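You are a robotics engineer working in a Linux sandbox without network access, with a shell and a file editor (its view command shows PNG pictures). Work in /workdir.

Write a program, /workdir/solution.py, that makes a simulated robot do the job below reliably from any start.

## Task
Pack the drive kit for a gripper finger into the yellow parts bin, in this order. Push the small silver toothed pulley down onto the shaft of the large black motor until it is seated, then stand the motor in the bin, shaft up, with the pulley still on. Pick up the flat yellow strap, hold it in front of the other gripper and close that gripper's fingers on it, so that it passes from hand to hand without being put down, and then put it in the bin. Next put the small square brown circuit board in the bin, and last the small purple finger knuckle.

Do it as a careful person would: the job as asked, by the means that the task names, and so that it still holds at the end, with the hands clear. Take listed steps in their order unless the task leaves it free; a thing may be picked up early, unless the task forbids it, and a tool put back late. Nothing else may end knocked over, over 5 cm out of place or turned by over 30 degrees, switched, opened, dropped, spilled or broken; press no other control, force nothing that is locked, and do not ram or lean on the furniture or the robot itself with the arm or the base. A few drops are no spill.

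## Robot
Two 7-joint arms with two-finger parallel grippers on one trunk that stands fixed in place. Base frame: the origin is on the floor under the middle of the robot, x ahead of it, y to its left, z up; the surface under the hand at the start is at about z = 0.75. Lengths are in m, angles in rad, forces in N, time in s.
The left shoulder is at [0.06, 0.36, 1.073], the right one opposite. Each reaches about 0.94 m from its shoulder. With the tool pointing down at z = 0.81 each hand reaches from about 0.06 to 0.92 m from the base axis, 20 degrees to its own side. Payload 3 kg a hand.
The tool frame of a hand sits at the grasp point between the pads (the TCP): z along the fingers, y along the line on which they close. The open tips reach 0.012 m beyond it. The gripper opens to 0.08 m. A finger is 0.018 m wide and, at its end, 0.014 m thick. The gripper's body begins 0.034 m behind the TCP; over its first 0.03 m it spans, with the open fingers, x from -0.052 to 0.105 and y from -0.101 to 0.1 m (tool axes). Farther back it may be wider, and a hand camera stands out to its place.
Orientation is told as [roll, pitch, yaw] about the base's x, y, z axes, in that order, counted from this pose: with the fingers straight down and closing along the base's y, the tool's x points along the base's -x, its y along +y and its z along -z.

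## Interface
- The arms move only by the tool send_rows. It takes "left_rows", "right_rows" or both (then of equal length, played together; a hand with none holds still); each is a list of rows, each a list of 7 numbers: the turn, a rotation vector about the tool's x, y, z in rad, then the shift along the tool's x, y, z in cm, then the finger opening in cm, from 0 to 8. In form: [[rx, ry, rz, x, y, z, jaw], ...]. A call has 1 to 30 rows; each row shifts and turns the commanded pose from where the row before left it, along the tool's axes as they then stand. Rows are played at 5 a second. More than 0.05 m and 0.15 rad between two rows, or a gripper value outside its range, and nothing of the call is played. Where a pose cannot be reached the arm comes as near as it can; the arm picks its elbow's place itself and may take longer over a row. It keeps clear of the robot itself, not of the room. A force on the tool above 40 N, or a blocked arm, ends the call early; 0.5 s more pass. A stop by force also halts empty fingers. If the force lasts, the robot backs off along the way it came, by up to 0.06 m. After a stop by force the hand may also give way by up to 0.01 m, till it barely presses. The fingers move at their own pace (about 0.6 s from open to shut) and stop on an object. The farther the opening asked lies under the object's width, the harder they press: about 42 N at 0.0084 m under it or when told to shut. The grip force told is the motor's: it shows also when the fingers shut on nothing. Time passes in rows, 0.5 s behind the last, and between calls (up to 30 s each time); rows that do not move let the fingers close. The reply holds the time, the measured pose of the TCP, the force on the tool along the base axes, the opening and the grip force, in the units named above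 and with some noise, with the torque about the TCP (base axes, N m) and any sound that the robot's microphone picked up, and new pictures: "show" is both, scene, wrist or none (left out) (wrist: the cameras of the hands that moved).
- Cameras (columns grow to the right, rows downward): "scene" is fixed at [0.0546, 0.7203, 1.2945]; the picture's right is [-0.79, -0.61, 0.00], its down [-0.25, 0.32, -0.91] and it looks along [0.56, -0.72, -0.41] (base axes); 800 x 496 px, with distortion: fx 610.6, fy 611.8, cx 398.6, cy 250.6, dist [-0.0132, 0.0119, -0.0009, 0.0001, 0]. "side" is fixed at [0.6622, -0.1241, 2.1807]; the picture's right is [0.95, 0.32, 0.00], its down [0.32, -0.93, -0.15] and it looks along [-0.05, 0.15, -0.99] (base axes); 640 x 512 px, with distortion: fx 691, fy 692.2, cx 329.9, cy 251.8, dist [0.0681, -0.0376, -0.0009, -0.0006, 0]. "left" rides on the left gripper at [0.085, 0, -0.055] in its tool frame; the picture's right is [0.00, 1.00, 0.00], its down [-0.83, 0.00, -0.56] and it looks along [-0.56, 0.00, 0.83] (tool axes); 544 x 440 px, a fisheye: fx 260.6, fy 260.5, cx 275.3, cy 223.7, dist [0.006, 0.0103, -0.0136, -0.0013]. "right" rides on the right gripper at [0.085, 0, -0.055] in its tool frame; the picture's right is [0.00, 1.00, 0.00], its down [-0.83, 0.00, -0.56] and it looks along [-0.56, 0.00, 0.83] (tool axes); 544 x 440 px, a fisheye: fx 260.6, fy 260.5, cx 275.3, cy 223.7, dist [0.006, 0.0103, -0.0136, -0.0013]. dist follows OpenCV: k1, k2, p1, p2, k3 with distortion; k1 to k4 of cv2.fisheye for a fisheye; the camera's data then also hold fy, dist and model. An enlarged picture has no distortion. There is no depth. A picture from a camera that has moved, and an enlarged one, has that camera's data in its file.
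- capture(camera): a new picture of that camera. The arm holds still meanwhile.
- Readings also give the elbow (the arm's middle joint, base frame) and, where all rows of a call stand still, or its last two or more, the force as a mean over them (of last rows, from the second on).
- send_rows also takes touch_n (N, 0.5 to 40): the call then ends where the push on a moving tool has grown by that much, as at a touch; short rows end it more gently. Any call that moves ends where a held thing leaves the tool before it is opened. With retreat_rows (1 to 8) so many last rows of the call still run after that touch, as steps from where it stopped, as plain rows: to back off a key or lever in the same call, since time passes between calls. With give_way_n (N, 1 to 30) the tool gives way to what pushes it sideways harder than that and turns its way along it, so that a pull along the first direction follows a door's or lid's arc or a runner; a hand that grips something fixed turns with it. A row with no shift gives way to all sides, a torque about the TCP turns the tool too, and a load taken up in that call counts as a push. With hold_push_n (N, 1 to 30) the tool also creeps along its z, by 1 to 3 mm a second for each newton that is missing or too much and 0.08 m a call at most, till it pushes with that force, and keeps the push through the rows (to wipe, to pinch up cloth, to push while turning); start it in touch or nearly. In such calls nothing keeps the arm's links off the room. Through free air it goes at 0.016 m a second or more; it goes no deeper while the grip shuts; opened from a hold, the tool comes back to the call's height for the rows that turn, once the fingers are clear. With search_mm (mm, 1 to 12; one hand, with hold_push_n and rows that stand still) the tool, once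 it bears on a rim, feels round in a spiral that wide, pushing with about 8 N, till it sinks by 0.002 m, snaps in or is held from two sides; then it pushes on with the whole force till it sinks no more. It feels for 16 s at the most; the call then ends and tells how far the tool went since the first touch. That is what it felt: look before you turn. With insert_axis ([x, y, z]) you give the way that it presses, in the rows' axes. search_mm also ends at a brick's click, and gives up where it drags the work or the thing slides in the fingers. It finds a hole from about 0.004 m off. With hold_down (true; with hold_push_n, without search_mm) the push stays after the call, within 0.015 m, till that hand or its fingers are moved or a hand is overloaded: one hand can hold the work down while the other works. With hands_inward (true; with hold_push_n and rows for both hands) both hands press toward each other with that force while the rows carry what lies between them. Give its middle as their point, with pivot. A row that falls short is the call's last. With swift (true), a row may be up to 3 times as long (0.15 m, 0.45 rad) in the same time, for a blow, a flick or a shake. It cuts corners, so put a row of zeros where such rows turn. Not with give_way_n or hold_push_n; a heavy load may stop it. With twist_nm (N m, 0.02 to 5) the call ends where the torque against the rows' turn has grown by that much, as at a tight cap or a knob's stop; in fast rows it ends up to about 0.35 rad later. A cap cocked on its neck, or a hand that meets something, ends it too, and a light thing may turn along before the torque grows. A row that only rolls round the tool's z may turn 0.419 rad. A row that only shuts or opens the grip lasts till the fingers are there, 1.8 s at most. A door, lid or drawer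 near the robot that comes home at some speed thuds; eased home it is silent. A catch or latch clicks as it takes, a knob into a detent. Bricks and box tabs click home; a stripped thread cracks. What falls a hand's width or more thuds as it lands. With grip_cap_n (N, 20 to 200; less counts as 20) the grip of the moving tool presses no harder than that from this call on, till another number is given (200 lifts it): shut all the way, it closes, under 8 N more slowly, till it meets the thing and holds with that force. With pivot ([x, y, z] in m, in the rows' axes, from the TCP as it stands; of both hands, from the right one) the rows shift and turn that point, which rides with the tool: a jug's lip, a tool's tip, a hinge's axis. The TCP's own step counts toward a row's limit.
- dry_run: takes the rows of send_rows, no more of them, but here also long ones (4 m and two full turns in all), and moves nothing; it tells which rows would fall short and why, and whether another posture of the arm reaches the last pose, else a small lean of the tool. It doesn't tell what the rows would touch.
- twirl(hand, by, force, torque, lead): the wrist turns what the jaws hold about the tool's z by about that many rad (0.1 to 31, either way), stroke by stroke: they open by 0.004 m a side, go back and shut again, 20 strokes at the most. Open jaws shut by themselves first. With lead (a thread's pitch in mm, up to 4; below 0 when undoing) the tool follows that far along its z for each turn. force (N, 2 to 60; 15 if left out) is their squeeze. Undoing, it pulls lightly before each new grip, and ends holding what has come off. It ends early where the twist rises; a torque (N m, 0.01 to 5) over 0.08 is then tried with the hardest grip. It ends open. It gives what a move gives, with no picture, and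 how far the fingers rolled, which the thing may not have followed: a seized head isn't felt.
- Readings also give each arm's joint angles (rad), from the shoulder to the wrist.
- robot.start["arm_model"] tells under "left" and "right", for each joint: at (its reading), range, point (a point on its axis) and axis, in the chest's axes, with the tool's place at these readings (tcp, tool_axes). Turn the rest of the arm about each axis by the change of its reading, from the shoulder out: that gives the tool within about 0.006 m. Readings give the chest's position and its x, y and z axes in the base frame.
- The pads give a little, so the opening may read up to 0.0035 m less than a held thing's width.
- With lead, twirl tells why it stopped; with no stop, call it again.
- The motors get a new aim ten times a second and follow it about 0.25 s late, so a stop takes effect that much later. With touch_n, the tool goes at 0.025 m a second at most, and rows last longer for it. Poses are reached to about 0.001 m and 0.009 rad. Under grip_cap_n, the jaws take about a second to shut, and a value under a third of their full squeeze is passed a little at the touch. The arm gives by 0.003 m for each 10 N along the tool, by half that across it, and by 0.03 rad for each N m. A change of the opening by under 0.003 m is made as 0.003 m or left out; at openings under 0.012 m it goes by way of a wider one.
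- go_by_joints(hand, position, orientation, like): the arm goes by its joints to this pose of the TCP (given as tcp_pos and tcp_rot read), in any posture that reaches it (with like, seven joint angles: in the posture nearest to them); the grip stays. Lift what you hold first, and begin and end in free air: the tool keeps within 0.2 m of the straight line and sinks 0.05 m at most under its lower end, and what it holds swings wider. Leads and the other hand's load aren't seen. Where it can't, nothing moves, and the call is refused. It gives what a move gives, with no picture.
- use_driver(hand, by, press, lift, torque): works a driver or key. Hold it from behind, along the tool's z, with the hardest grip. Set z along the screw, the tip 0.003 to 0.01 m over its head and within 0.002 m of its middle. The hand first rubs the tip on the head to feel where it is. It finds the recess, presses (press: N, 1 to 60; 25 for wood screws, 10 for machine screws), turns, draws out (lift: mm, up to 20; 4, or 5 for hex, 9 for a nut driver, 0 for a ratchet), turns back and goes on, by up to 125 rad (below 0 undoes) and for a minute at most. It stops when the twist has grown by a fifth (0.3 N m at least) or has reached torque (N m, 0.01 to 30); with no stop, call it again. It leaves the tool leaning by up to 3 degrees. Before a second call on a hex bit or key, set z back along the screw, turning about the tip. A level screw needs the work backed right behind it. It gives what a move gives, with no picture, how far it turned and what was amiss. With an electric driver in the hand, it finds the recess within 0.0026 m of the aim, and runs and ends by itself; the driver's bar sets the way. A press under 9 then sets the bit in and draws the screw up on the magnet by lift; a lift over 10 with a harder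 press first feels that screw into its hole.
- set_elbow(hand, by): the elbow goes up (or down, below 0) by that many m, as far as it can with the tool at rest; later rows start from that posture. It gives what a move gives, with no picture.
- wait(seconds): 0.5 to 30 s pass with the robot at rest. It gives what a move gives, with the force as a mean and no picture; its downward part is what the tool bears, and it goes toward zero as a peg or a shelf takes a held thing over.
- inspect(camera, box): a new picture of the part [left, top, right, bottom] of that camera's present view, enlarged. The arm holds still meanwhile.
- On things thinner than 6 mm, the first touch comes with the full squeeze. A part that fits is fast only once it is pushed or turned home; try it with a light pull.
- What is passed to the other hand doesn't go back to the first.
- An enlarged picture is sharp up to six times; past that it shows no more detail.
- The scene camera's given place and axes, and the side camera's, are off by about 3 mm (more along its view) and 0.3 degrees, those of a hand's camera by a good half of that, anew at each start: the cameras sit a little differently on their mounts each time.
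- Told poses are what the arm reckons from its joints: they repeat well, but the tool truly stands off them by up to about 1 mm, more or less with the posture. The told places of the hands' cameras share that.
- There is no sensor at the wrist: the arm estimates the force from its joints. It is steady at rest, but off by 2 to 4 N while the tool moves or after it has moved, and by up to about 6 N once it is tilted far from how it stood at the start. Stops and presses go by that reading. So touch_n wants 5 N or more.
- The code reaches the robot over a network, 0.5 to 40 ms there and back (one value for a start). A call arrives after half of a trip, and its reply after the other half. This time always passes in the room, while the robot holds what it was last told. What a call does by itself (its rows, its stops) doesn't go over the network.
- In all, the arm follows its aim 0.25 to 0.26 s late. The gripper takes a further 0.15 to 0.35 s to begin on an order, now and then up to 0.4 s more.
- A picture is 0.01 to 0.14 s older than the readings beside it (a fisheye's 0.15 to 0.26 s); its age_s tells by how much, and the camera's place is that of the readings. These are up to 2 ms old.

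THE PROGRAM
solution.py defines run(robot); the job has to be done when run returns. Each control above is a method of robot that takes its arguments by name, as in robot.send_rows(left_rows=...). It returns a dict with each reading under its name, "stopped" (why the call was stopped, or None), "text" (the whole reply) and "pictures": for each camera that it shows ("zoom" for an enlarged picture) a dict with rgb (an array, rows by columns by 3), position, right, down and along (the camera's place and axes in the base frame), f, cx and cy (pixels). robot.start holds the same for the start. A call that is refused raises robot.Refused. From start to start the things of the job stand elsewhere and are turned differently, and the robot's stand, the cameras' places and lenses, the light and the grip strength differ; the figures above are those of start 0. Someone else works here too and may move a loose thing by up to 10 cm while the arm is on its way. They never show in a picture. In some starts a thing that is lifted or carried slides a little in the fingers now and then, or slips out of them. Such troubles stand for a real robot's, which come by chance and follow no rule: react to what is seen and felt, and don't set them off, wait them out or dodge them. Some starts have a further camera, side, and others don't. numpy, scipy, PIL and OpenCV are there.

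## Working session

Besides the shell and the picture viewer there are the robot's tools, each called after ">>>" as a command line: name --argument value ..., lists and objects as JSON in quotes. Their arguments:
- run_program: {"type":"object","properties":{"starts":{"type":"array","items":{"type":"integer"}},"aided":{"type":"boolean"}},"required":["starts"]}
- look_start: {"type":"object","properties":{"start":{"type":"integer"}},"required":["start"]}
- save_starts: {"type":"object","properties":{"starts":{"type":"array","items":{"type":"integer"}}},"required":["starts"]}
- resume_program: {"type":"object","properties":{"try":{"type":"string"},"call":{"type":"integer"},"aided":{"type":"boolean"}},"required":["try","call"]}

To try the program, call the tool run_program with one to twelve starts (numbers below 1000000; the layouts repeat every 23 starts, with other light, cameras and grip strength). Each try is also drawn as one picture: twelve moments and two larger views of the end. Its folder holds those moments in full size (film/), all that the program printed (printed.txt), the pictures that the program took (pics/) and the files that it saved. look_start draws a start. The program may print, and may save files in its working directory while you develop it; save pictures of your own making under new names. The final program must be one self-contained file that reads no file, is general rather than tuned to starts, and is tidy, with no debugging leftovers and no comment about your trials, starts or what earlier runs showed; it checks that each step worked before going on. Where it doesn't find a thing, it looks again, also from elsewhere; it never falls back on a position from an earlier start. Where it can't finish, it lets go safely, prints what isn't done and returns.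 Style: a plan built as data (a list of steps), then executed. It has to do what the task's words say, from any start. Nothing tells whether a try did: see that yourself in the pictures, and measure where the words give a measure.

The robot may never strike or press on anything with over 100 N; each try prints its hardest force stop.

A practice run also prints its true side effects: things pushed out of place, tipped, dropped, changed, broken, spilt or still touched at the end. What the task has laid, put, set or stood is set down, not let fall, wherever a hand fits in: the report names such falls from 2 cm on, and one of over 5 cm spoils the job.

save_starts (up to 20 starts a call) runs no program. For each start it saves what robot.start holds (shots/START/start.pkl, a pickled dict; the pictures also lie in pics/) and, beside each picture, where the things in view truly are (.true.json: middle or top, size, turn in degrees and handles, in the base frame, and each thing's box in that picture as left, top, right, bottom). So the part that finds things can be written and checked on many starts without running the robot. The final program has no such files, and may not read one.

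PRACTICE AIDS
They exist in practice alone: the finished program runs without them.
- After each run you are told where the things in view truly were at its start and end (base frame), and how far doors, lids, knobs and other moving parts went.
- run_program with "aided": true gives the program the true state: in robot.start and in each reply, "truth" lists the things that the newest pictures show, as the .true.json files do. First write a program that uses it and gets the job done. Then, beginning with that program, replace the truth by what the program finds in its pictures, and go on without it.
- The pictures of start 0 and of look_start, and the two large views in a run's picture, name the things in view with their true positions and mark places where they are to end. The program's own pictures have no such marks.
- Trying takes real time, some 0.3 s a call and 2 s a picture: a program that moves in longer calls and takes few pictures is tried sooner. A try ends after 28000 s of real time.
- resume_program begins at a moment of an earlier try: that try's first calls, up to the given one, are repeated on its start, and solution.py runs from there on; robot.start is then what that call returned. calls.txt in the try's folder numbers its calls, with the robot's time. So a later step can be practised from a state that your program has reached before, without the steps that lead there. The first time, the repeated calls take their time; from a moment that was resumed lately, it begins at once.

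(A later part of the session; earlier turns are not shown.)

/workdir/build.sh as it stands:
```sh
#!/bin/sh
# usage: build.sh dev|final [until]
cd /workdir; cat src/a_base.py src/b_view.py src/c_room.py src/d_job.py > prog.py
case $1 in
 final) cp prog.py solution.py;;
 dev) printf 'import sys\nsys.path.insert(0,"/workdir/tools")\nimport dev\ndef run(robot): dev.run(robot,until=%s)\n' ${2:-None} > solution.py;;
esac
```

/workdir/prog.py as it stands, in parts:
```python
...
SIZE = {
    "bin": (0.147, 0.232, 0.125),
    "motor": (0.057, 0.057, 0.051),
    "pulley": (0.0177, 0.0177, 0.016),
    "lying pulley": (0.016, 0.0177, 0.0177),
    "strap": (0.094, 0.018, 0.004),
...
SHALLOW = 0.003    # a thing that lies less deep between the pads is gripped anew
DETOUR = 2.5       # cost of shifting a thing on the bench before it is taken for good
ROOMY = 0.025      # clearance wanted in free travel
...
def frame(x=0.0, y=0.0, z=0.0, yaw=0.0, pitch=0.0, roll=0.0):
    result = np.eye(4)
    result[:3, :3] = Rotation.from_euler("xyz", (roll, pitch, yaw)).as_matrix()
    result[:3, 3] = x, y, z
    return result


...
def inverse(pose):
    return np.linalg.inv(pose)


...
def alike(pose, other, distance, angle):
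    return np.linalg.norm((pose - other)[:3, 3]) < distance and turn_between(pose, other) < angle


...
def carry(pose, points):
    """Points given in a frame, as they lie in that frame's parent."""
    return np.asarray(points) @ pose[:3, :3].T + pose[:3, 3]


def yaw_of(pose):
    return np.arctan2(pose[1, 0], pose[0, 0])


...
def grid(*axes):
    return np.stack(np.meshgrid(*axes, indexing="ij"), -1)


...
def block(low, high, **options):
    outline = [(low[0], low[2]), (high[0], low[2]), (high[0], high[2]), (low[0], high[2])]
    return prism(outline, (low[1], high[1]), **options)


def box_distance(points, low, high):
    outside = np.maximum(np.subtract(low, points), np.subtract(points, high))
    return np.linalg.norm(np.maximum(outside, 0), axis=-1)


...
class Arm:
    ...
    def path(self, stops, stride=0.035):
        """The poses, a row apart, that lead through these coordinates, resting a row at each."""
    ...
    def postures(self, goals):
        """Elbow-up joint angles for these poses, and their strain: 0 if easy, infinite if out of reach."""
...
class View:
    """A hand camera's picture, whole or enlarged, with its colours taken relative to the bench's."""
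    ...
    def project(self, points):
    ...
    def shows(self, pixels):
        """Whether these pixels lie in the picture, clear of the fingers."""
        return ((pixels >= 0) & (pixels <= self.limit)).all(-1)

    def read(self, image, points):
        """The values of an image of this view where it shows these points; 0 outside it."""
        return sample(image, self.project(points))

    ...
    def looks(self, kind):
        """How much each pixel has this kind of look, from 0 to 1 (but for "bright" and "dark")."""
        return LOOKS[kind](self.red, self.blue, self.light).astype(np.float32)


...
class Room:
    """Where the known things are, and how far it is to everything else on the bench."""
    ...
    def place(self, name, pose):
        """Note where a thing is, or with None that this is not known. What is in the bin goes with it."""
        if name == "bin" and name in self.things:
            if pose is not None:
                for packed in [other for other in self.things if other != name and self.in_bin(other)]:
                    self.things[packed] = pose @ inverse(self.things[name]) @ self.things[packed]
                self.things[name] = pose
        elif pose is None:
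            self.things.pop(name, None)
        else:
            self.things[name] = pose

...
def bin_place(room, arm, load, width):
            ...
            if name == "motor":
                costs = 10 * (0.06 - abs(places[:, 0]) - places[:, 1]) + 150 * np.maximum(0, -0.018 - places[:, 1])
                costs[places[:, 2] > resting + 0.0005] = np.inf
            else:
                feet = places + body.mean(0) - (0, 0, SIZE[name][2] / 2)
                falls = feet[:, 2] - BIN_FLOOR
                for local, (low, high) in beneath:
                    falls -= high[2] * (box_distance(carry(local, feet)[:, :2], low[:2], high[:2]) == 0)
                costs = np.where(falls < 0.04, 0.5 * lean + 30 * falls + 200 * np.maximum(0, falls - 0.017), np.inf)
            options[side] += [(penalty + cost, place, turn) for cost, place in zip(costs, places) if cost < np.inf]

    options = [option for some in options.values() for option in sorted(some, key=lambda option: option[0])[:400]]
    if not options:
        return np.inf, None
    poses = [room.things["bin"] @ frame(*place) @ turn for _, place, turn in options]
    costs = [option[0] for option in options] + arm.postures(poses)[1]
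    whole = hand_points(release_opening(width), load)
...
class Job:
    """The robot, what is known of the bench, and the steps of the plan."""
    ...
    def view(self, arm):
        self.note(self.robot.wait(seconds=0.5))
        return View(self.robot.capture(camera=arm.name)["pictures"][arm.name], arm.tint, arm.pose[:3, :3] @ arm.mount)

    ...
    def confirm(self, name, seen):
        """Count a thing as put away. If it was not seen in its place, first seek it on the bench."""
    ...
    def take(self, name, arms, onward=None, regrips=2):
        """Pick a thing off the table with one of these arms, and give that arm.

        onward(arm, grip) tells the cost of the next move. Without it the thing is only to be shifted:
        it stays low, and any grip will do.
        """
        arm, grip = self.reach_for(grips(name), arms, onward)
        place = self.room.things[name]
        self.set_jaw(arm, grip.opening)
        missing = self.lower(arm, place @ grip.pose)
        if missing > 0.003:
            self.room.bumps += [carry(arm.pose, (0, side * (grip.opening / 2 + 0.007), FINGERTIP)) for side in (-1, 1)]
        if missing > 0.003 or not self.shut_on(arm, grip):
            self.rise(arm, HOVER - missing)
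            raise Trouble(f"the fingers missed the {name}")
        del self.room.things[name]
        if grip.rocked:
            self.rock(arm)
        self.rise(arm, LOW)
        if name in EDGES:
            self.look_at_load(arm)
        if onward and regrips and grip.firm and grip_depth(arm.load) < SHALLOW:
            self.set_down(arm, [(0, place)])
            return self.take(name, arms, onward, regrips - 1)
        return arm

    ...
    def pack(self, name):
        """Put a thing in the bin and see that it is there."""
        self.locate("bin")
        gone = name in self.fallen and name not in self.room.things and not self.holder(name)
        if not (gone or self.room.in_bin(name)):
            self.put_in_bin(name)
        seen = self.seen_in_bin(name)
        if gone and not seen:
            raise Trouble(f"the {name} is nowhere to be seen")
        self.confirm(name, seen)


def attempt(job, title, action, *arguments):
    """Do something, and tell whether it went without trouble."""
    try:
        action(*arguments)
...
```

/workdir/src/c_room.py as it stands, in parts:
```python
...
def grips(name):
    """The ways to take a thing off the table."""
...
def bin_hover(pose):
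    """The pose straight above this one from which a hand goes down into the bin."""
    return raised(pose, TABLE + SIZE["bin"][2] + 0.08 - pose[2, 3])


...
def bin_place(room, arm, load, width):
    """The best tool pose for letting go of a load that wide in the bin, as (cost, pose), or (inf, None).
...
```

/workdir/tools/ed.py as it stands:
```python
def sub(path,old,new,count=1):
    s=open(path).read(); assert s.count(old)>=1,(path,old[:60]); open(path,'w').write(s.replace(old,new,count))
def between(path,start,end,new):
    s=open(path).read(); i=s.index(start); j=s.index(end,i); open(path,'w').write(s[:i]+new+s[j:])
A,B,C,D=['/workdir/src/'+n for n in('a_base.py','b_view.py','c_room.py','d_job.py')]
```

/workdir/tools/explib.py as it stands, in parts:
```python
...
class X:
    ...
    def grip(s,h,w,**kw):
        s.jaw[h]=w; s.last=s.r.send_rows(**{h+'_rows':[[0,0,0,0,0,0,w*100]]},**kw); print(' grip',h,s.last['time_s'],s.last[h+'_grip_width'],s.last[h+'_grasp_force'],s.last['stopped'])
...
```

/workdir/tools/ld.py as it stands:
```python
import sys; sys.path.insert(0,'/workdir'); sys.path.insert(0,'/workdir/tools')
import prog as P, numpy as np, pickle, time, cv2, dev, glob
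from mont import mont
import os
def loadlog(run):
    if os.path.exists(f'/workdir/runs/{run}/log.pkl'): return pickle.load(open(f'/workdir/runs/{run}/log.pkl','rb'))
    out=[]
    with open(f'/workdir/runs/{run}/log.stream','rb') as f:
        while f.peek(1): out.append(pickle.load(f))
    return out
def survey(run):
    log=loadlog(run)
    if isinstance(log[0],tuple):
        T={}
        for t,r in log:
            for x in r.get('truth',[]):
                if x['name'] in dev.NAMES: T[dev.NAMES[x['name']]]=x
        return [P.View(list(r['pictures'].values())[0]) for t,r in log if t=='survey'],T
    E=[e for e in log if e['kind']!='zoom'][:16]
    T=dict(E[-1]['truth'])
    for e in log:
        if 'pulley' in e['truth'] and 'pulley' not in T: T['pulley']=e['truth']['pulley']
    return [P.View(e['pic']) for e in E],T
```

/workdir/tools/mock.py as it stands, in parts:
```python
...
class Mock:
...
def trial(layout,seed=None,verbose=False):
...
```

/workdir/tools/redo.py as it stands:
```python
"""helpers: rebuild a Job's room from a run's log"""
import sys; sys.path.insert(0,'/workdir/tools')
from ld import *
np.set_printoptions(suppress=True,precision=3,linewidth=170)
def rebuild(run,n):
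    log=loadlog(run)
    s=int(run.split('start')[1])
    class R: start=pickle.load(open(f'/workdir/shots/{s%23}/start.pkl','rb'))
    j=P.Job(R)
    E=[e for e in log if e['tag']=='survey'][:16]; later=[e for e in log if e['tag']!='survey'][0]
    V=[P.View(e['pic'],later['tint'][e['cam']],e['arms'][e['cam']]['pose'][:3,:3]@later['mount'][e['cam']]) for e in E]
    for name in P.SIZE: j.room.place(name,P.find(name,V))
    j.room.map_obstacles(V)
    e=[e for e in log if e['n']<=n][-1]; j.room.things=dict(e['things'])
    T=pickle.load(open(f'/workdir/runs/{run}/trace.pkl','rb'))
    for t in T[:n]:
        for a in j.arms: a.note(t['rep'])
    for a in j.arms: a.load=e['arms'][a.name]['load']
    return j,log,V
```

View /workdir/v/ends039.png

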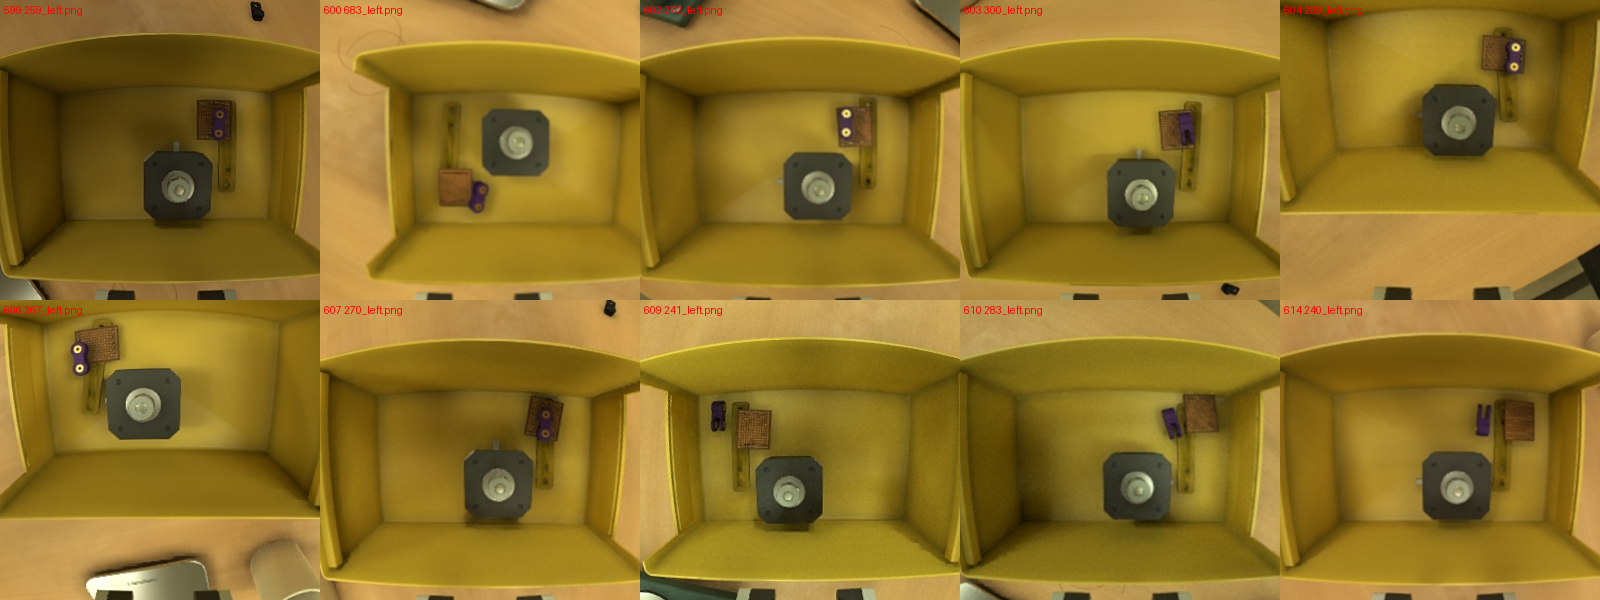

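View /workdir/runs/039_start600/film.png

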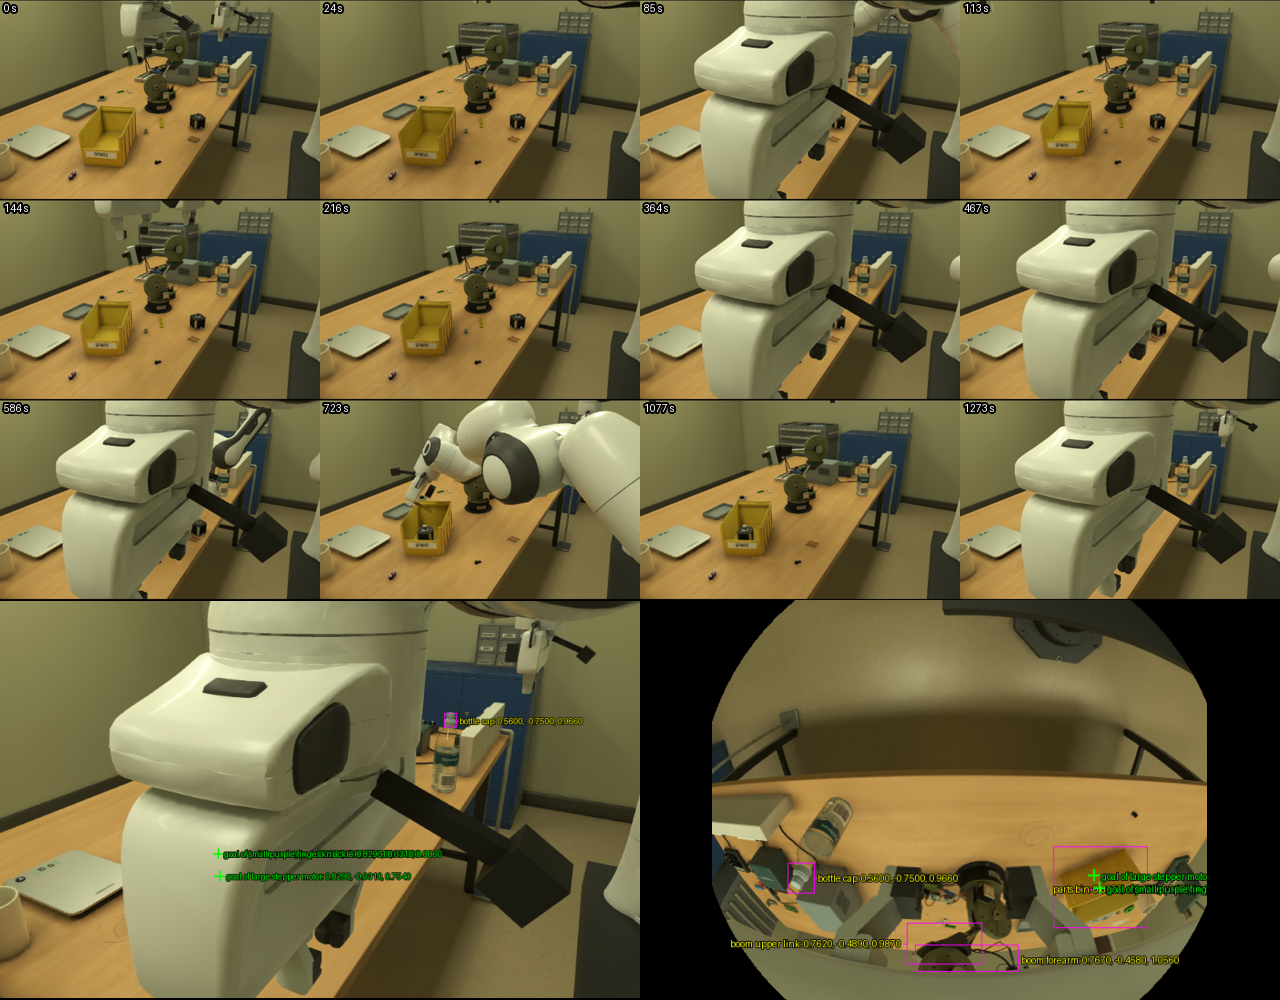

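```bash
cd /workdir; python - <<'E'
from PIL import Image, ImageDraw
import json
L=[('610',p) for p in('199_left','200_zoom','256_left')]+[('600',p) for p in('061_right','478_zoom','551_zoom')]
o=Image.new('RGB',(300*6,250))
for i,(s,p) in enumerate(L):
    try: a=Image.open(f'runs/039_start{s}/pics/{p}.png').convert('RGB').resize((300,250))
    except Exception as e: print(e); continue
    ImageDraw.Draw(a).text((4,4),s+' '+p,fill=(255,0,0)); o.paste(a,(300*i,0))
o.save('v/l610.png')
E
cat > /tmp/t10.py <<'E'
import sys; sys.path.insert(0,'/workdir/tools')
from frompics import *
class R: start=pickle.load(open('/workdir/shots/2/start.pkl','rb'))
j=P.Job(R); room=j.room; room.near_edge=.49
room.things['bin']=P.frame(.829,-.031,.75,np.radians(-154))
loc=lambda p:(P.carry(P.inverse(room.things['bin']),p[:3,3])*1000).round()
for g in [g for g in P.grips('motor') if abs(P.yaw_of(g.pose))>3]:
    for a in j.arms:
        c,p=P.bin_place(room,a,g.load,g.width)
        if p is not None: print('motor',a.name,np.round(g.style[2:4],2),round(c,2),loc(p@g.load[1]),np.round(a.postures([p,P.bin_hover(p)])[0][:,3],2))
room.things['motor']=P.frame(.838,-.015,.754,np.radians(-63))
seen=set()
for n in('board','knuckle'):
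  for g in P.grips(n):
    if g.style in seen or not g.firm: continue
    seen.add(g.style)
    for a in j.arms:
        c,p=P.bin_place(room,a,g.load,g.width)
        print(n,a.name,np.round(g.style[:4],3),round(c,2),p is not None and (loc(p@g.load[1]),np.round(np.degrees(np.arccos(-p[2,2]))),np.round(a.postures([p,P.bin_hover(p)])[0][:,3],2)))
print(j.arms[0].range)
E
OMP_NUM_THREADS=4 python /tmp/t10.py; grep -n -i -E "force|stop" runs/039_start604/calls.txt | head -5; awk '$1>=66 && $1<=90' runs/039_start604/calls.txt | tr '\n' ';'
```

```text
motor right [0.   0.28] 1.95 [-15. -12.   4.] [0.67 0.76]
motor right [0.01 0.28] 1.95 [ -5. -12.   4.] [0.67 0.76]
board left [0.04  0.    0.011 0.   ] inf False
board right [0.04  0.    0.011 0.   ] inf False
board left [0.04  0.    0.006 0.   ] inf False
board right [0.04  0.    0.006 0.   ] inf False
board left [0.034 0.    0.011 0.   ] inf False
board right [0.034 0.    0.011 0.   ] inf False
board left [0.034 0.    0.006 0.   ] inf False
board right [0.034 0.    0.006 0.   ] inf False
knuckle left [0.014 0.002 0.    0.   ] 7.94 (array([ -9., -73.,  44.]), np.float64(13.0), array([0.73, 0.71]))
knuckle right [0.014 0.002 0.    0.   ] 7.83 (array([-19., -78.,  43.]), np.float64(21.0), array([0.78, 0.86]))
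knuckle left [0.014 0.002 0.    0.209] 6.67 (array([ -9., -77.,  43.]), np.float64(13.0), array([0.76, 0.74]))
knuckle right [0.014 0.002 0.    0.209] 7.39 (array([-17., -79.,  41.]), np.float64(21.0), array([0.78, 0.86]))
knuckle left [ 0.014  0.002  0.    -0.209] 4.03 (array([ 38., -59.,  32.]), np.float64(8.0), array([0.79, 0.76]))
knuckle right [ 0.014  0.002  0.    -0.209] 7.66 (array([-22., -79.,  43.]), np.float64(21.0), array([0.78, 0.86]))
knuckle left [0.014 0.002 0.    0.419] 6.49 (array([ -6., -77.,  42.]), np.float64(13.0), array([0.76, 0.74]))
knuckle right [0.014 0.002 0.    0.419] 6.99 (array([-16., -77.,  43.]), np.float64(19.0), array([0.74, 0.82]))
[[-2.862  2.862]
 [-1.728  1.728]
 [-2.862  2.862]
 [ 0.105  3.037]
 [-2.862  2.862]
 [-0.576  3.124]
 [-3.648  2.077]]
66 102.4 s wait;67 102.5 s capture;68 102.5 s inspect;69 104.6 s send_rows;70 106.6 s send_rows;71 108.3 s send_rows;72 111.5 s send_rows;73 112.7 s send_rows;74 114.2 s send_rows;75 115.2 s wait;76 115.2 s capture;77 115.3 s inspect;78 120.2 s send_rows;79 126.8 s send_rows;80 127.8 s send_rows;81 128.8 s wait;82 128.8 s capture;83 128.9 s inspect;84 130.5 s send_rows;85 131.4 s send_rows;86 135.7 s send_rows;87 137.7 s send_rows;88 139.3 s send_rows;89 140.6 s send_rows;90 147.6 s send_rows;
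```

View /workdir/v/l610.png

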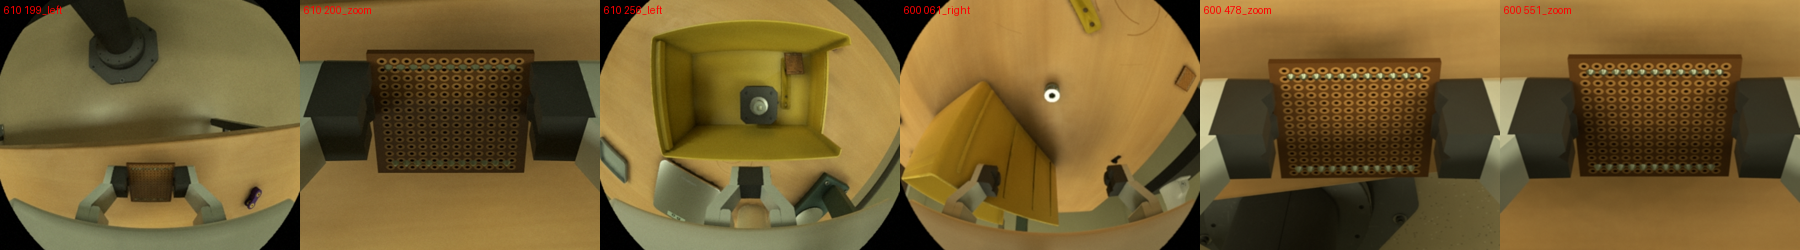

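```bash
cd /workdir; cat > /tmp/t11.py <<'E'
import sys; sys.path.insert(0,'/workdir/tools')
from redo import *
from multiprocessing import Pool
import warnings; warnings.simplefilter('ignore')
def stray(view,pose,margin=0.012):
    """pixels of yellow that lie outside the bin's (grown) outline"""
    x,y,z=P.SIZE['bin']; pts=P.carry(pose,P.block((-x/2-margin,-y/2-margin,0),(x/2+margin,y/2+margin,z+margin),spacing=.01))
    ground=P.carry(view_ground,P.grid(*[np.arange(-.3,.3,.005)]*2,[0.])).reshape(-1,3) if False else None
    return pts
def area(view,pose,at,margin=.012):
    g=P.grid(at[0]+np.arange(-.25,.25,.005),at[1]+np.arange(-.25,.25,.005),[P.TABLE]).reshape(-1,3)
    g=g[view.shows(view.project(g))]
    local=P.inverse(pose); eye=P.carry(local,view.position); x,y,z=P.SIZE['bin']
    box=np.array([(-x/2-margin,-y/2-margin,-margin),(x/2+margin,y/2+margin,z+margin)])
    spans=np.sort((box-eye)[...,None]/(P.carry(local,g)-eye).T,0); hidden=spans[0].max(0)<spans[1].min(0)
    return (view.read(view.looks('yellow'),g)*~hidden).sum()*.25
def one(run):
    out=[]; rng=np.random.default_rng(1)
    try: log=loadlog(run)
    except Exception: return out
    for e in log:
        if not isinstance(e,dict) or not e['tag'].startswith('look ') or e['tag']=='look bin' or e['kind']=='zoom' or 'bin' not in e['things'] or 'mount' not in e: continue
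        b=e['things']['bin']; a=e['arms'][e['cam']]; v=P.View(e['pic'],e['tint'][e['cam']],a['pose'][:3,:3]@e['mount'][e['cam']])
        at=a['pose'][:2,3]; t=e['truth'].get('bin'); off=np.linalg.norm(np.array(t['centre'][:2])-b[:2,3]) if t else -1
        d=P.box_distance(P.carry(P.inverse(b),(*at,.8)),(-.075,-.117,0),(.075,.117,.125))
        away=b[:2,3]-at; away/=np.linalg.norm(away)
        out.append((run,e['n'],e['tag'],off,d,area(v,b,at),area(v,P.frame(*away*.05)@b,at)))
    return out
runs=[r.split('/')[-1] for r in sorted(glob.glob('/workdir/runs/02[0-9]_*')+glob.glob('/workdir/runs/03[0-7]_*')) if os.path.exists(r+'/log.stream') or os.path.exists(r+'/log.pkl')]
with Pool(4) as p: R=sum(p.map(one,runs),[])
pickle.dump(R,open('/tmp/stray.pkl','wb'))
A=np.array([r[3:] for r in R]); print(len(runs),len(A))
print('as believed: pct',np.percentile(A[:,2],[50,90,97,99,100]).round())
for r in sorted(R,key=lambda r:-r[5])[:14]: print(r[0],r[1],r[2],np.round(r[3:],3))
for lo,hi in((0,.07),(.07,.1),(.1,.14)):
    m=(A[:,1]>=lo)&(A[:,1]<hi); print('bin 5 cm nearer than believed, now',lo,hi,m.sum(),np.percentile(A[m,3],[0,10,25,50,75]).round())
E
OMP_NUM_THREADS=1 timeout 560 python /tmp/t11.py
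```

```text
52 541
as believed: pct [11. 21. 23. 25. 64.]
022_start307 93 look motor [ 0.001  0.25  64.091 64.091]
025_start330 239 look motor [ 0.002  0.25  57.32  57.32 ]
022_start307 109 look motor [ 0.001  0.24  50.071 50.071]
022_start307 105 look motor [ 0.001  0.211 36.431 36.431]
025_start405 104 look pulley [ 0.001  0.328 27.373 27.373]
026_start329 192 look lying pulley [ 0.001  0.14  25.194 25.194]
026_start329 241 look motor [ 0.001  0.262 23.838 25.446]
037_start497 112 look motor [ 0.003  0.145 23.762 35.495]
025_start328 220 look strap [ 0.001  0.235 23.71  23.71 ]
026_start329 225 look motor [ 0.001  0.263 23.705 24.758]
026_start329 188 look lying pulley [ 0.001  0.145 23.593 62.459]
022_start309 46 look pulley [ 0.001  0.184 23.497 83.438]
025_start329 94 look motor [ 0.001  0.263 23.459 24.754]
031_start224 45 look motor [ 0.001  0.084 23.255 52.484]
bin 5 cm nearer than believed, now 0 0.07 27 [13. 25. 36. 54. 83.]
bin 5 cm nearer than believed, now 0.07 0.1 58 [ 0. 11. 22. 44. 55.]
bin 5 cm nearer than believed, now 0.1 0.14 76 [ 0. 14. 25. 33. 53.]
```

```bash
cd /workdir; cp -r src v/src_039; cat > /tmp/e.py <<'E'
import sys; sys.path.insert(0,'/workdir/tools')
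from ed import *
sub(C,'''        if name == "bin" and name in self.things:
            if pose is not None:
''','''        if pose is not None and name in self.things and not alike(pose, self.things[name], 0.01, np.inf):
            self.bumps.clear()  # it has moved, so it may be what the fingers met
        if name == "bin" and name in self.things:
            if pose is not None:
''')
sub(C,"np.where(falls < 0.04, 0.5 * lean","np.where(falls < FALL, 0.5 * lean")
sub(A,"DETOUR = 2.5 ","FALL = 0.045       # greatest height from which a small part may be let go, where the hand gets no lower\nDETOUR = 2.5 ")
sub(D,'''        del self.room.things[name]
        if grip.rocked:''','''        del self.room.things[name]
        self.fallen.discard(name)
        if grip.rocked:''')
sub(D,'''        self.confirm(name, seen)


def attempt''','''        self.confirm(name, seen)
        if name in self.fallen:
            print(f"NOT set down: the {name} fell into the bin")


def attempt''')
E
python /tmp/e.py; echo '{"watch":[],"drop_from":100000,"drop":{},"pre":{}}' > v/dev.json; ./build.sh dev; diff v/cand_039.py prog.py; awk 'length>120' prog.py
```

```text
70a71
> FALL = 0.045       # greatest height from which a small part may be let go, where the hand gets no lower
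687a689,690
>         if pose is not None and name in self.things and not alike(pose, self.things[name], 0.01, np.inf):
>             self.bumps.clear()  # it has moved, so it may be what the fingers met
1074c1077
<                 costs = np.where(falls < 0.04, 0.5 * lean + 30 * falls + 200 * np.maximum(0, falls - 0.017), np.inf)
---
>                 costs = np.where(falls < FALL, 0.5 * lean + 30 * falls + 200 * np.maximum(0, falls - 0.017), np.inf)
1367a1371
>         self.fallen.discard(name)
1578a1583,1584
>         if name in self.fallen:
>             print(f"NOT set down: the {name} fell into the bin")
```

>>> run_program --starts '[600,604,610]' --aided true

```text
start 600: the program ran to its end; ended at 516 s after 291 calls; force stops 0; side effects: none; picture: runs/040_start600/film.png
truly, at the start (base frame, m): large stepper motor shaft middle [0.554, -0.31, 0.809], turned to 0.0 degrees (shut 0.0, open 360.0); large stepper motor middle [0.551, -0.307, 0.775], turned 141.0 degrees; spares bin top [0.786, 0.012, 0.754], turned -158.0 degrees; yellow motor strap middle [0.714, -0.262, 0.752], turned 121.0 degrees; parts bin middle [0.786, 0.012, 0.812], turned -158.0 degrees; brown prototype board middle [0.528, -0.194, 0.752], turned -99.0 degrees; small purple finger knuckle middle [0.793, 0.209, 0.756], turned 103.0 degrees; boom forearm middle [0.767, -0.458, 1.056], turned to 0.0 degrees (shut 0.0, open 25.0); boom signal wire middle [0.785, -0.383, 0.98]; boom upper link middle [0.762, -0.489, 0.987], turned to -0.0 degrees (shut 0.0, open 20.0); boom servo wire middle [0.797, -0.388, 0.966]; boom video cable middle [0.831, -0.394, 0.98]; camera head lead middle [0.876, -0.362, 1.01]; black cable clip middle [0.584, 0.011, 0.755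], turned 63.0 degrees; camera head middle [0.893, -0.313, 1.034], turned to 0.0 degrees (shut 0.0, open 40.0); boom turntable middle [0.807, -0.399, 0.852], turned to -0.0 degrees (shut 0.0, open 20.0)
truly, at the end (base frame, m): large stepper motor shaft middle [0.759, 0.018, 0.813], turned to -0.0 degrees (shut 0.0, open 360.0); large stepper motor middle [0.758, 0.022, 0.779], turned 112.0 degrees; spares bin top [0.786, 0.012, 0.754], turned -158.0 degrees; yellow motor strap middle [0.773, 0.081, 0.756], turned 20.0 degrees; parts bin middle [0.786, 0.012, 0.812], turned -158.0 degrees; brown prototype board middle [0.795, 0.074, 0.759], turned -70.0 degrees; small purple finger knuckle middle [0.792, 0.071, 0.767], turned 30.0 degrees; bottle cap middle [0.56, -0.75, 0.966], turned 90.0 degrees; boom forearm middle [0.767, -0.458, 1.056], turned to 0.0 degrees (shut 0.0, open 25.0); boom upper link middle [0.762, -0.489, 0.987], turned to -0.0 degrees (shut 0.0, open 20.0)
truly, parts that move: large stepper motor shaft turns from 0 (shut) to 360 (open) degrees: 0 at the start, 0 to 0 on the way, -0 at the end; boom forearm turns from 0 (shut) to 25 (open) degrees: 0 at the start, 0 to 0 on the way, 0 at the end; boom upper link turns from 0 (shut) to 20 (open) degrees: -0 at the start, -0 to -0 on the way, -0 at the end; camera head turns from 0 (shut) to 40 (open) degrees: 0 at the start, 0 to 0 on the way, 0 at the end; boom turntable turns from 0 (shut) to 20 (open) degrees: -0 at the start, -0 to -0 on the way, -0 at the end; press lever turns from 0 (shut) to 125 (open) degrees: -0 at the start, -0 to -0 on the way, -0 at the end; lens focus ring turns from 0 (shut) to 120 (open) degrees: 0 at the start, 0 to 0 on the way, 0 at the end; gear motor shaft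 turns from 0 (shut) to 360 (open) degrees: 0 at the start, 0 to 0 on the way, 0 at the end
#103 stopped in row 11 (right hand): the held thing left the tool; the commanded pose is now the measured one thud
#104 stand the motor in the bin: the motor slipped out of the right hand
#195 SHIFT strap True 0.7
#237 SHIFT board False 0.4
#291 sim 516s real 637s cpu 98s 346MB

start 604: the program ran to its end; ended at 444 s after 225 calls; force stops 0; side effects: none; picture: runs/040_start604/film.png
truly, at the start (base frame, m): large stepper motor shaft middle [0.569, -0.262, 0.809], turned to 0.0 degrees (shut 0.0, open 360.0); large stepper motor middle [0.568, -0.266, 0.775], turned -107.0 degrees; spares bin top [0.728, 0.113, 0.754], turned -38.0 degrees; yellow motor strap middle [0.649, -0.25, 0.752], turned -102.0 degrees; parts bin middle [0.728, 0.113, 0.812], turned -38.0 degrees; brown prototype board middle [0.73, -0.083, 0.752], turned -68.0 degrees; small purple finger knuckle middle [0.679, 0.362, 0.756], turned 89.0 degrees; boom forearm middle [0.717, -0.408, 1.056], turned to 0.0 degrees (shut 0.0, open 25.0); boom signal wire middle [0.735, -0.333, 0.98]; boom servo wire middle [0.747, -0.338, 0.966]; boom upper link middle [0.712, -0.439, 0.987], turned to -0.0 degrees (shut 0.0, open 20.0); boom video cable middle [0.781, -0.344, 0.98]; camera head lead middle [0.826, -0.312, 1.01]; camera head middle [0.843, -0.264, 1.034], turned to 0.0 degrees (shut 0.0, open 40.0); boom turntable middle [0.757, -0.349, 0.852], turned to -0.0 degrees (shut 0.0, open 20.0); lens focus ring middle [0.872, -0.227, 1.041], turned to 0.0 degrees (shut 0.0, open 120.0)
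truly, at the end (base frame, m): large stepper motor shaft middle [0.695, 0.124, 0.813], turned to -0.0 degrees (shut 0.0, open 360.0); large stepper motor middle [0.698, 0.128, 0.779], turned 52.0 degrees; spares bin top [0.728, 0.113, 0.754], turned -38.0 degrees; yellow motor strap middle [0.696, 0.064, 0.756], turned -27.0 degrees; parts bin middle [0.728, 0.113, 0.812], turned -38.0 degrees; brown prototype board middle [0.716, 0.055, 0.758], turned -38.0 degrees; small purple finger knuckle middle [0.709, 0.049, 0.766], turned 137.0 degrees; bottle cap middle [0.51, -0.7, 0.966], turned 90.0 degrees; boom forearm middle [0.717, -0.408, 1.056], turned to 0.0 degrees (shut 0.0, open 25.0); boom upper link middle [0.712, -0.439, 0.987], turned to -0.0 degrees (shut 0.0, open 20.0); water bottle middle [0.51, -0.7, 0.854], turned 90.0 degrees; boom signal wire middle [0.735, -0.333, 0.98]
truly, parts that move: large stepper motor shaft turns from 0 (shut) to 360 (open) degrees: 0 at the start, 0 to 0 on the way, -0 at the end; boom forearm turns from 0 (shut) to 25 (open) degrees: 0 at the start, 0 to 0 on the way, 0 at the end; boom upper link turns from 0 (shut) to 20 (open) degrees: -0 at the start, -0 to -0 on the way, -0 at the end; camera head turns from 0 (shut) to 40 (open) degrees: 0 at the start, 0 to 0 on the way, 0 at the end; boom turntable turns from 0 (shut) to 20 (open) degrees: -0 at the start, -0 to -0 on the way, -0 at the end; lens focus ring turns from 0 (shut) to 120 (open) degrees: 0 at the start, 0 to 0 on the way, 0 at the end; press lever turns from 0 (shut) to 125 (open) degrees: -0 at the start, -0 to -0 on the way, -0 at the end; press ram slides from 0 (shut) to 34 (open) mm: 0 at the start, 0 to 0 on the way, 0 at the end
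#167 SHIFT board True 5.0
#225 sim 444s real 557s cpu 90s 322MB

start 610: the program ran to its end; ended at 371 s after 208 calls; force stops 0; side effects: none; picture: runs/040_start610/film.png
truly, at the start (base frame, m): large stepper motor shaft middle [0.51, -0.255, 0.809], turned to -0.0 degrees (shut 0.0, open 360.0); large stepper motor middle [0.511, -0.259, 0.775], turned -76.0 degrees; spares bin top [0.691, 0.19, 0.754], turned -150.0 degrees; yellow motor strap middle [0.578, -0.162, 0.752], turned 83.0 degrees; parts bin middle [0.691, 0.19, 0.812], turned -150.0 degrees; brown prototype board middle [0.449, 0.15, 0.752], turned 86.0 degrees; small purple finger knuckle middle [0.522, 0.291, 0.756], turned 154.0 degrees; boom signal wire middle [0.735, -0.333, 0.98]; boom forearm middle [0.717, -0.408, 1.056], turned to 0.0 degrees (shut 0.0, open 25.0); boom servo wire middle [0.747, -0.338, 0.966]; boom upper link middle [0.712, -0.439, 0.987], turned to -0.0 degrees (shut 0.0, open 20.0); boom video cable middle [0.781, -0.344, 0.98]; camera head lead middle [0.826, -0.312, 1.01]; camera head middle [0.843, -0.264, 1.034], turned to 0.0 degrees (shut 0.0, open 40.0); lens focus ring middle [0.872, -0.227, 1.041], turned to 0.0 degrees (shut 0.0, open 120.0); boom turntable middle [0.757, -0.349, 0.852], turned to -0.0 degrees (shut 0.0, open 20.0)
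truly, at the end (base frame, m): large stepper motor shaft middle [0.707, 0.213, 0.813], turned to 0.2 degrees (shut 0.0, open 360.0); large stepper motor middle [0.704, 0.217, 0.779], turned 120.0 degrees; spares bin top [0.691, 0.19, 0.754], turned -150.0 degrees; yellow motor strap middle [0.651, 0.24, 0.756], turned 33.0 degrees; parts bin middle [0.691, 0.19, 0.812], turned -150.0 degrees; brown prototype board middle [0.63, 0.226, 0.76], turned 120.0 degrees; small purple finger knuckle middle [0.629, 0.222, 0.768], turned -150.0 degrees; bottle cap middle [0.51, -0.7, 0.966], turned 90.0 degrees; boom forearm middle [0.717, -0.408, 1.056], turned to 0.0 degrees (shut 0.0, open 25.0); boom upper link middle [0.712, -0.439, 0.987], turned to -0.0 degrees (shut 0.0, open 20.0); water bottle middle [0.51, -0.7, 0.854], turned 90.0 degrees; boom signal wire middle [0.735, -0.333, 0.98]
truly, parts that move: large stepper motor shaft turns from 0 (shut) to 360 (open) degrees: -0 at the start, -0 to 0.2 on the way, 0.2 at the end; boom forearm turns from 0 (shut) to 25 (open) degrees: 0 at the start, 0 to 0 on the way, 0 at the end; boom upper link turns from 0 (shut) to 20 (open) degrees: -0 at the start, -0 to -0 on the way, -0 at the end; camera head turns from 0 (shut) to 40 (open) degrees: 0 at the start, 0 to 0 on the way, 0 at the end; lens focus ring turns from 0 (shut) to 120 (open) degrees: 0 at the start, 0 to 0 on the way, 0 at the end; boom turntable turns from 0 (shut) to 20 (open) degrees: -0 at the start, -0 to -0 on the way, -0 at the end; press lever turns from 0 (shut) to 125 (open) degrees: -0 at the start, -0 to -0 on the way, -0 at the end; press ram slides from 0 (shut) to 34 (open) mm: 0 at the start, 0 to 0 on the way, 0 at the end
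#182 SHIFT knuckle False 0.1
#208 sim 371s real 490s cpu 70s 329MB
```

```bash
cd /workdir; ./build.sh final; cmp prog.py solution.py && echo final build in place; cp solution.py v/cand_041.py
cat > /tmp/t12.py <<'E'
import sys; sys.path.insert(0,'/workdir/tools')
import mock
from mock import P, np, pickle, dev
# bumps are forgotten only when something has moved
r=P.Room(); r.place('bin',P.frame(.786,.012,.75)); r.bumps.append(np.zeros(3))
r.place('bin',P.frame(.788,.013,.75)); a=len(r.bumps); r.place('bin',None); b=len(r.bumps); r.place('bin',P.frame(.829,-.031,.75)); print('bumps',a,b,len(r.bumps))
# a part that fell into the bin is reported
j=P.Job(mock.Mock(pickle.load(open('/workdir/shots/2/start.pkl','rb')))); j.room.things['bin']=P.frame(.7,.2,.75); j.fallen.add('board'); j.seen_in_bin=lambda n:True; j.pack('board')
# the whole plan with the bin at the edge of reach
old=dev.true_pose
dev.true_pose=lambda P_,T,n: P.frame(.829,-.031,.75,np.radians(-154)) if n=='bin' else old(P_,T,n)
mock.trial(2)
E
OMP_NUM_THREADS=1 timeout 550 python /tmp/t12.py; python -m pyflakes solution.py 2>&1 | head -3; grep -n -E "open\(|pickle|import " solution.py
```

```text
final build in place
bumps 1 1 0
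NOT set down: the board fell into the bin
2  241s cpu 91s boom 15 HO r [0.7, -0.24, 0.76] hand 67 HO l  | stay motor 2.6 [motor clear 72 pitch 16] mo r (-15,-12) f-3; st l (-13,-72) f42; stay board 8.3 bo l (19,-64) f46; stay knuckle 3.6 kn l (31,-63) f28;
python3.13: No module named pyflakes
10:import copy
11:import functools
12:import itertools
14:import cv2
15:import numpy as np
16:from scipy import ndimage, optimize, spatial
17:from scipy.spatial.transform import Rotation
```

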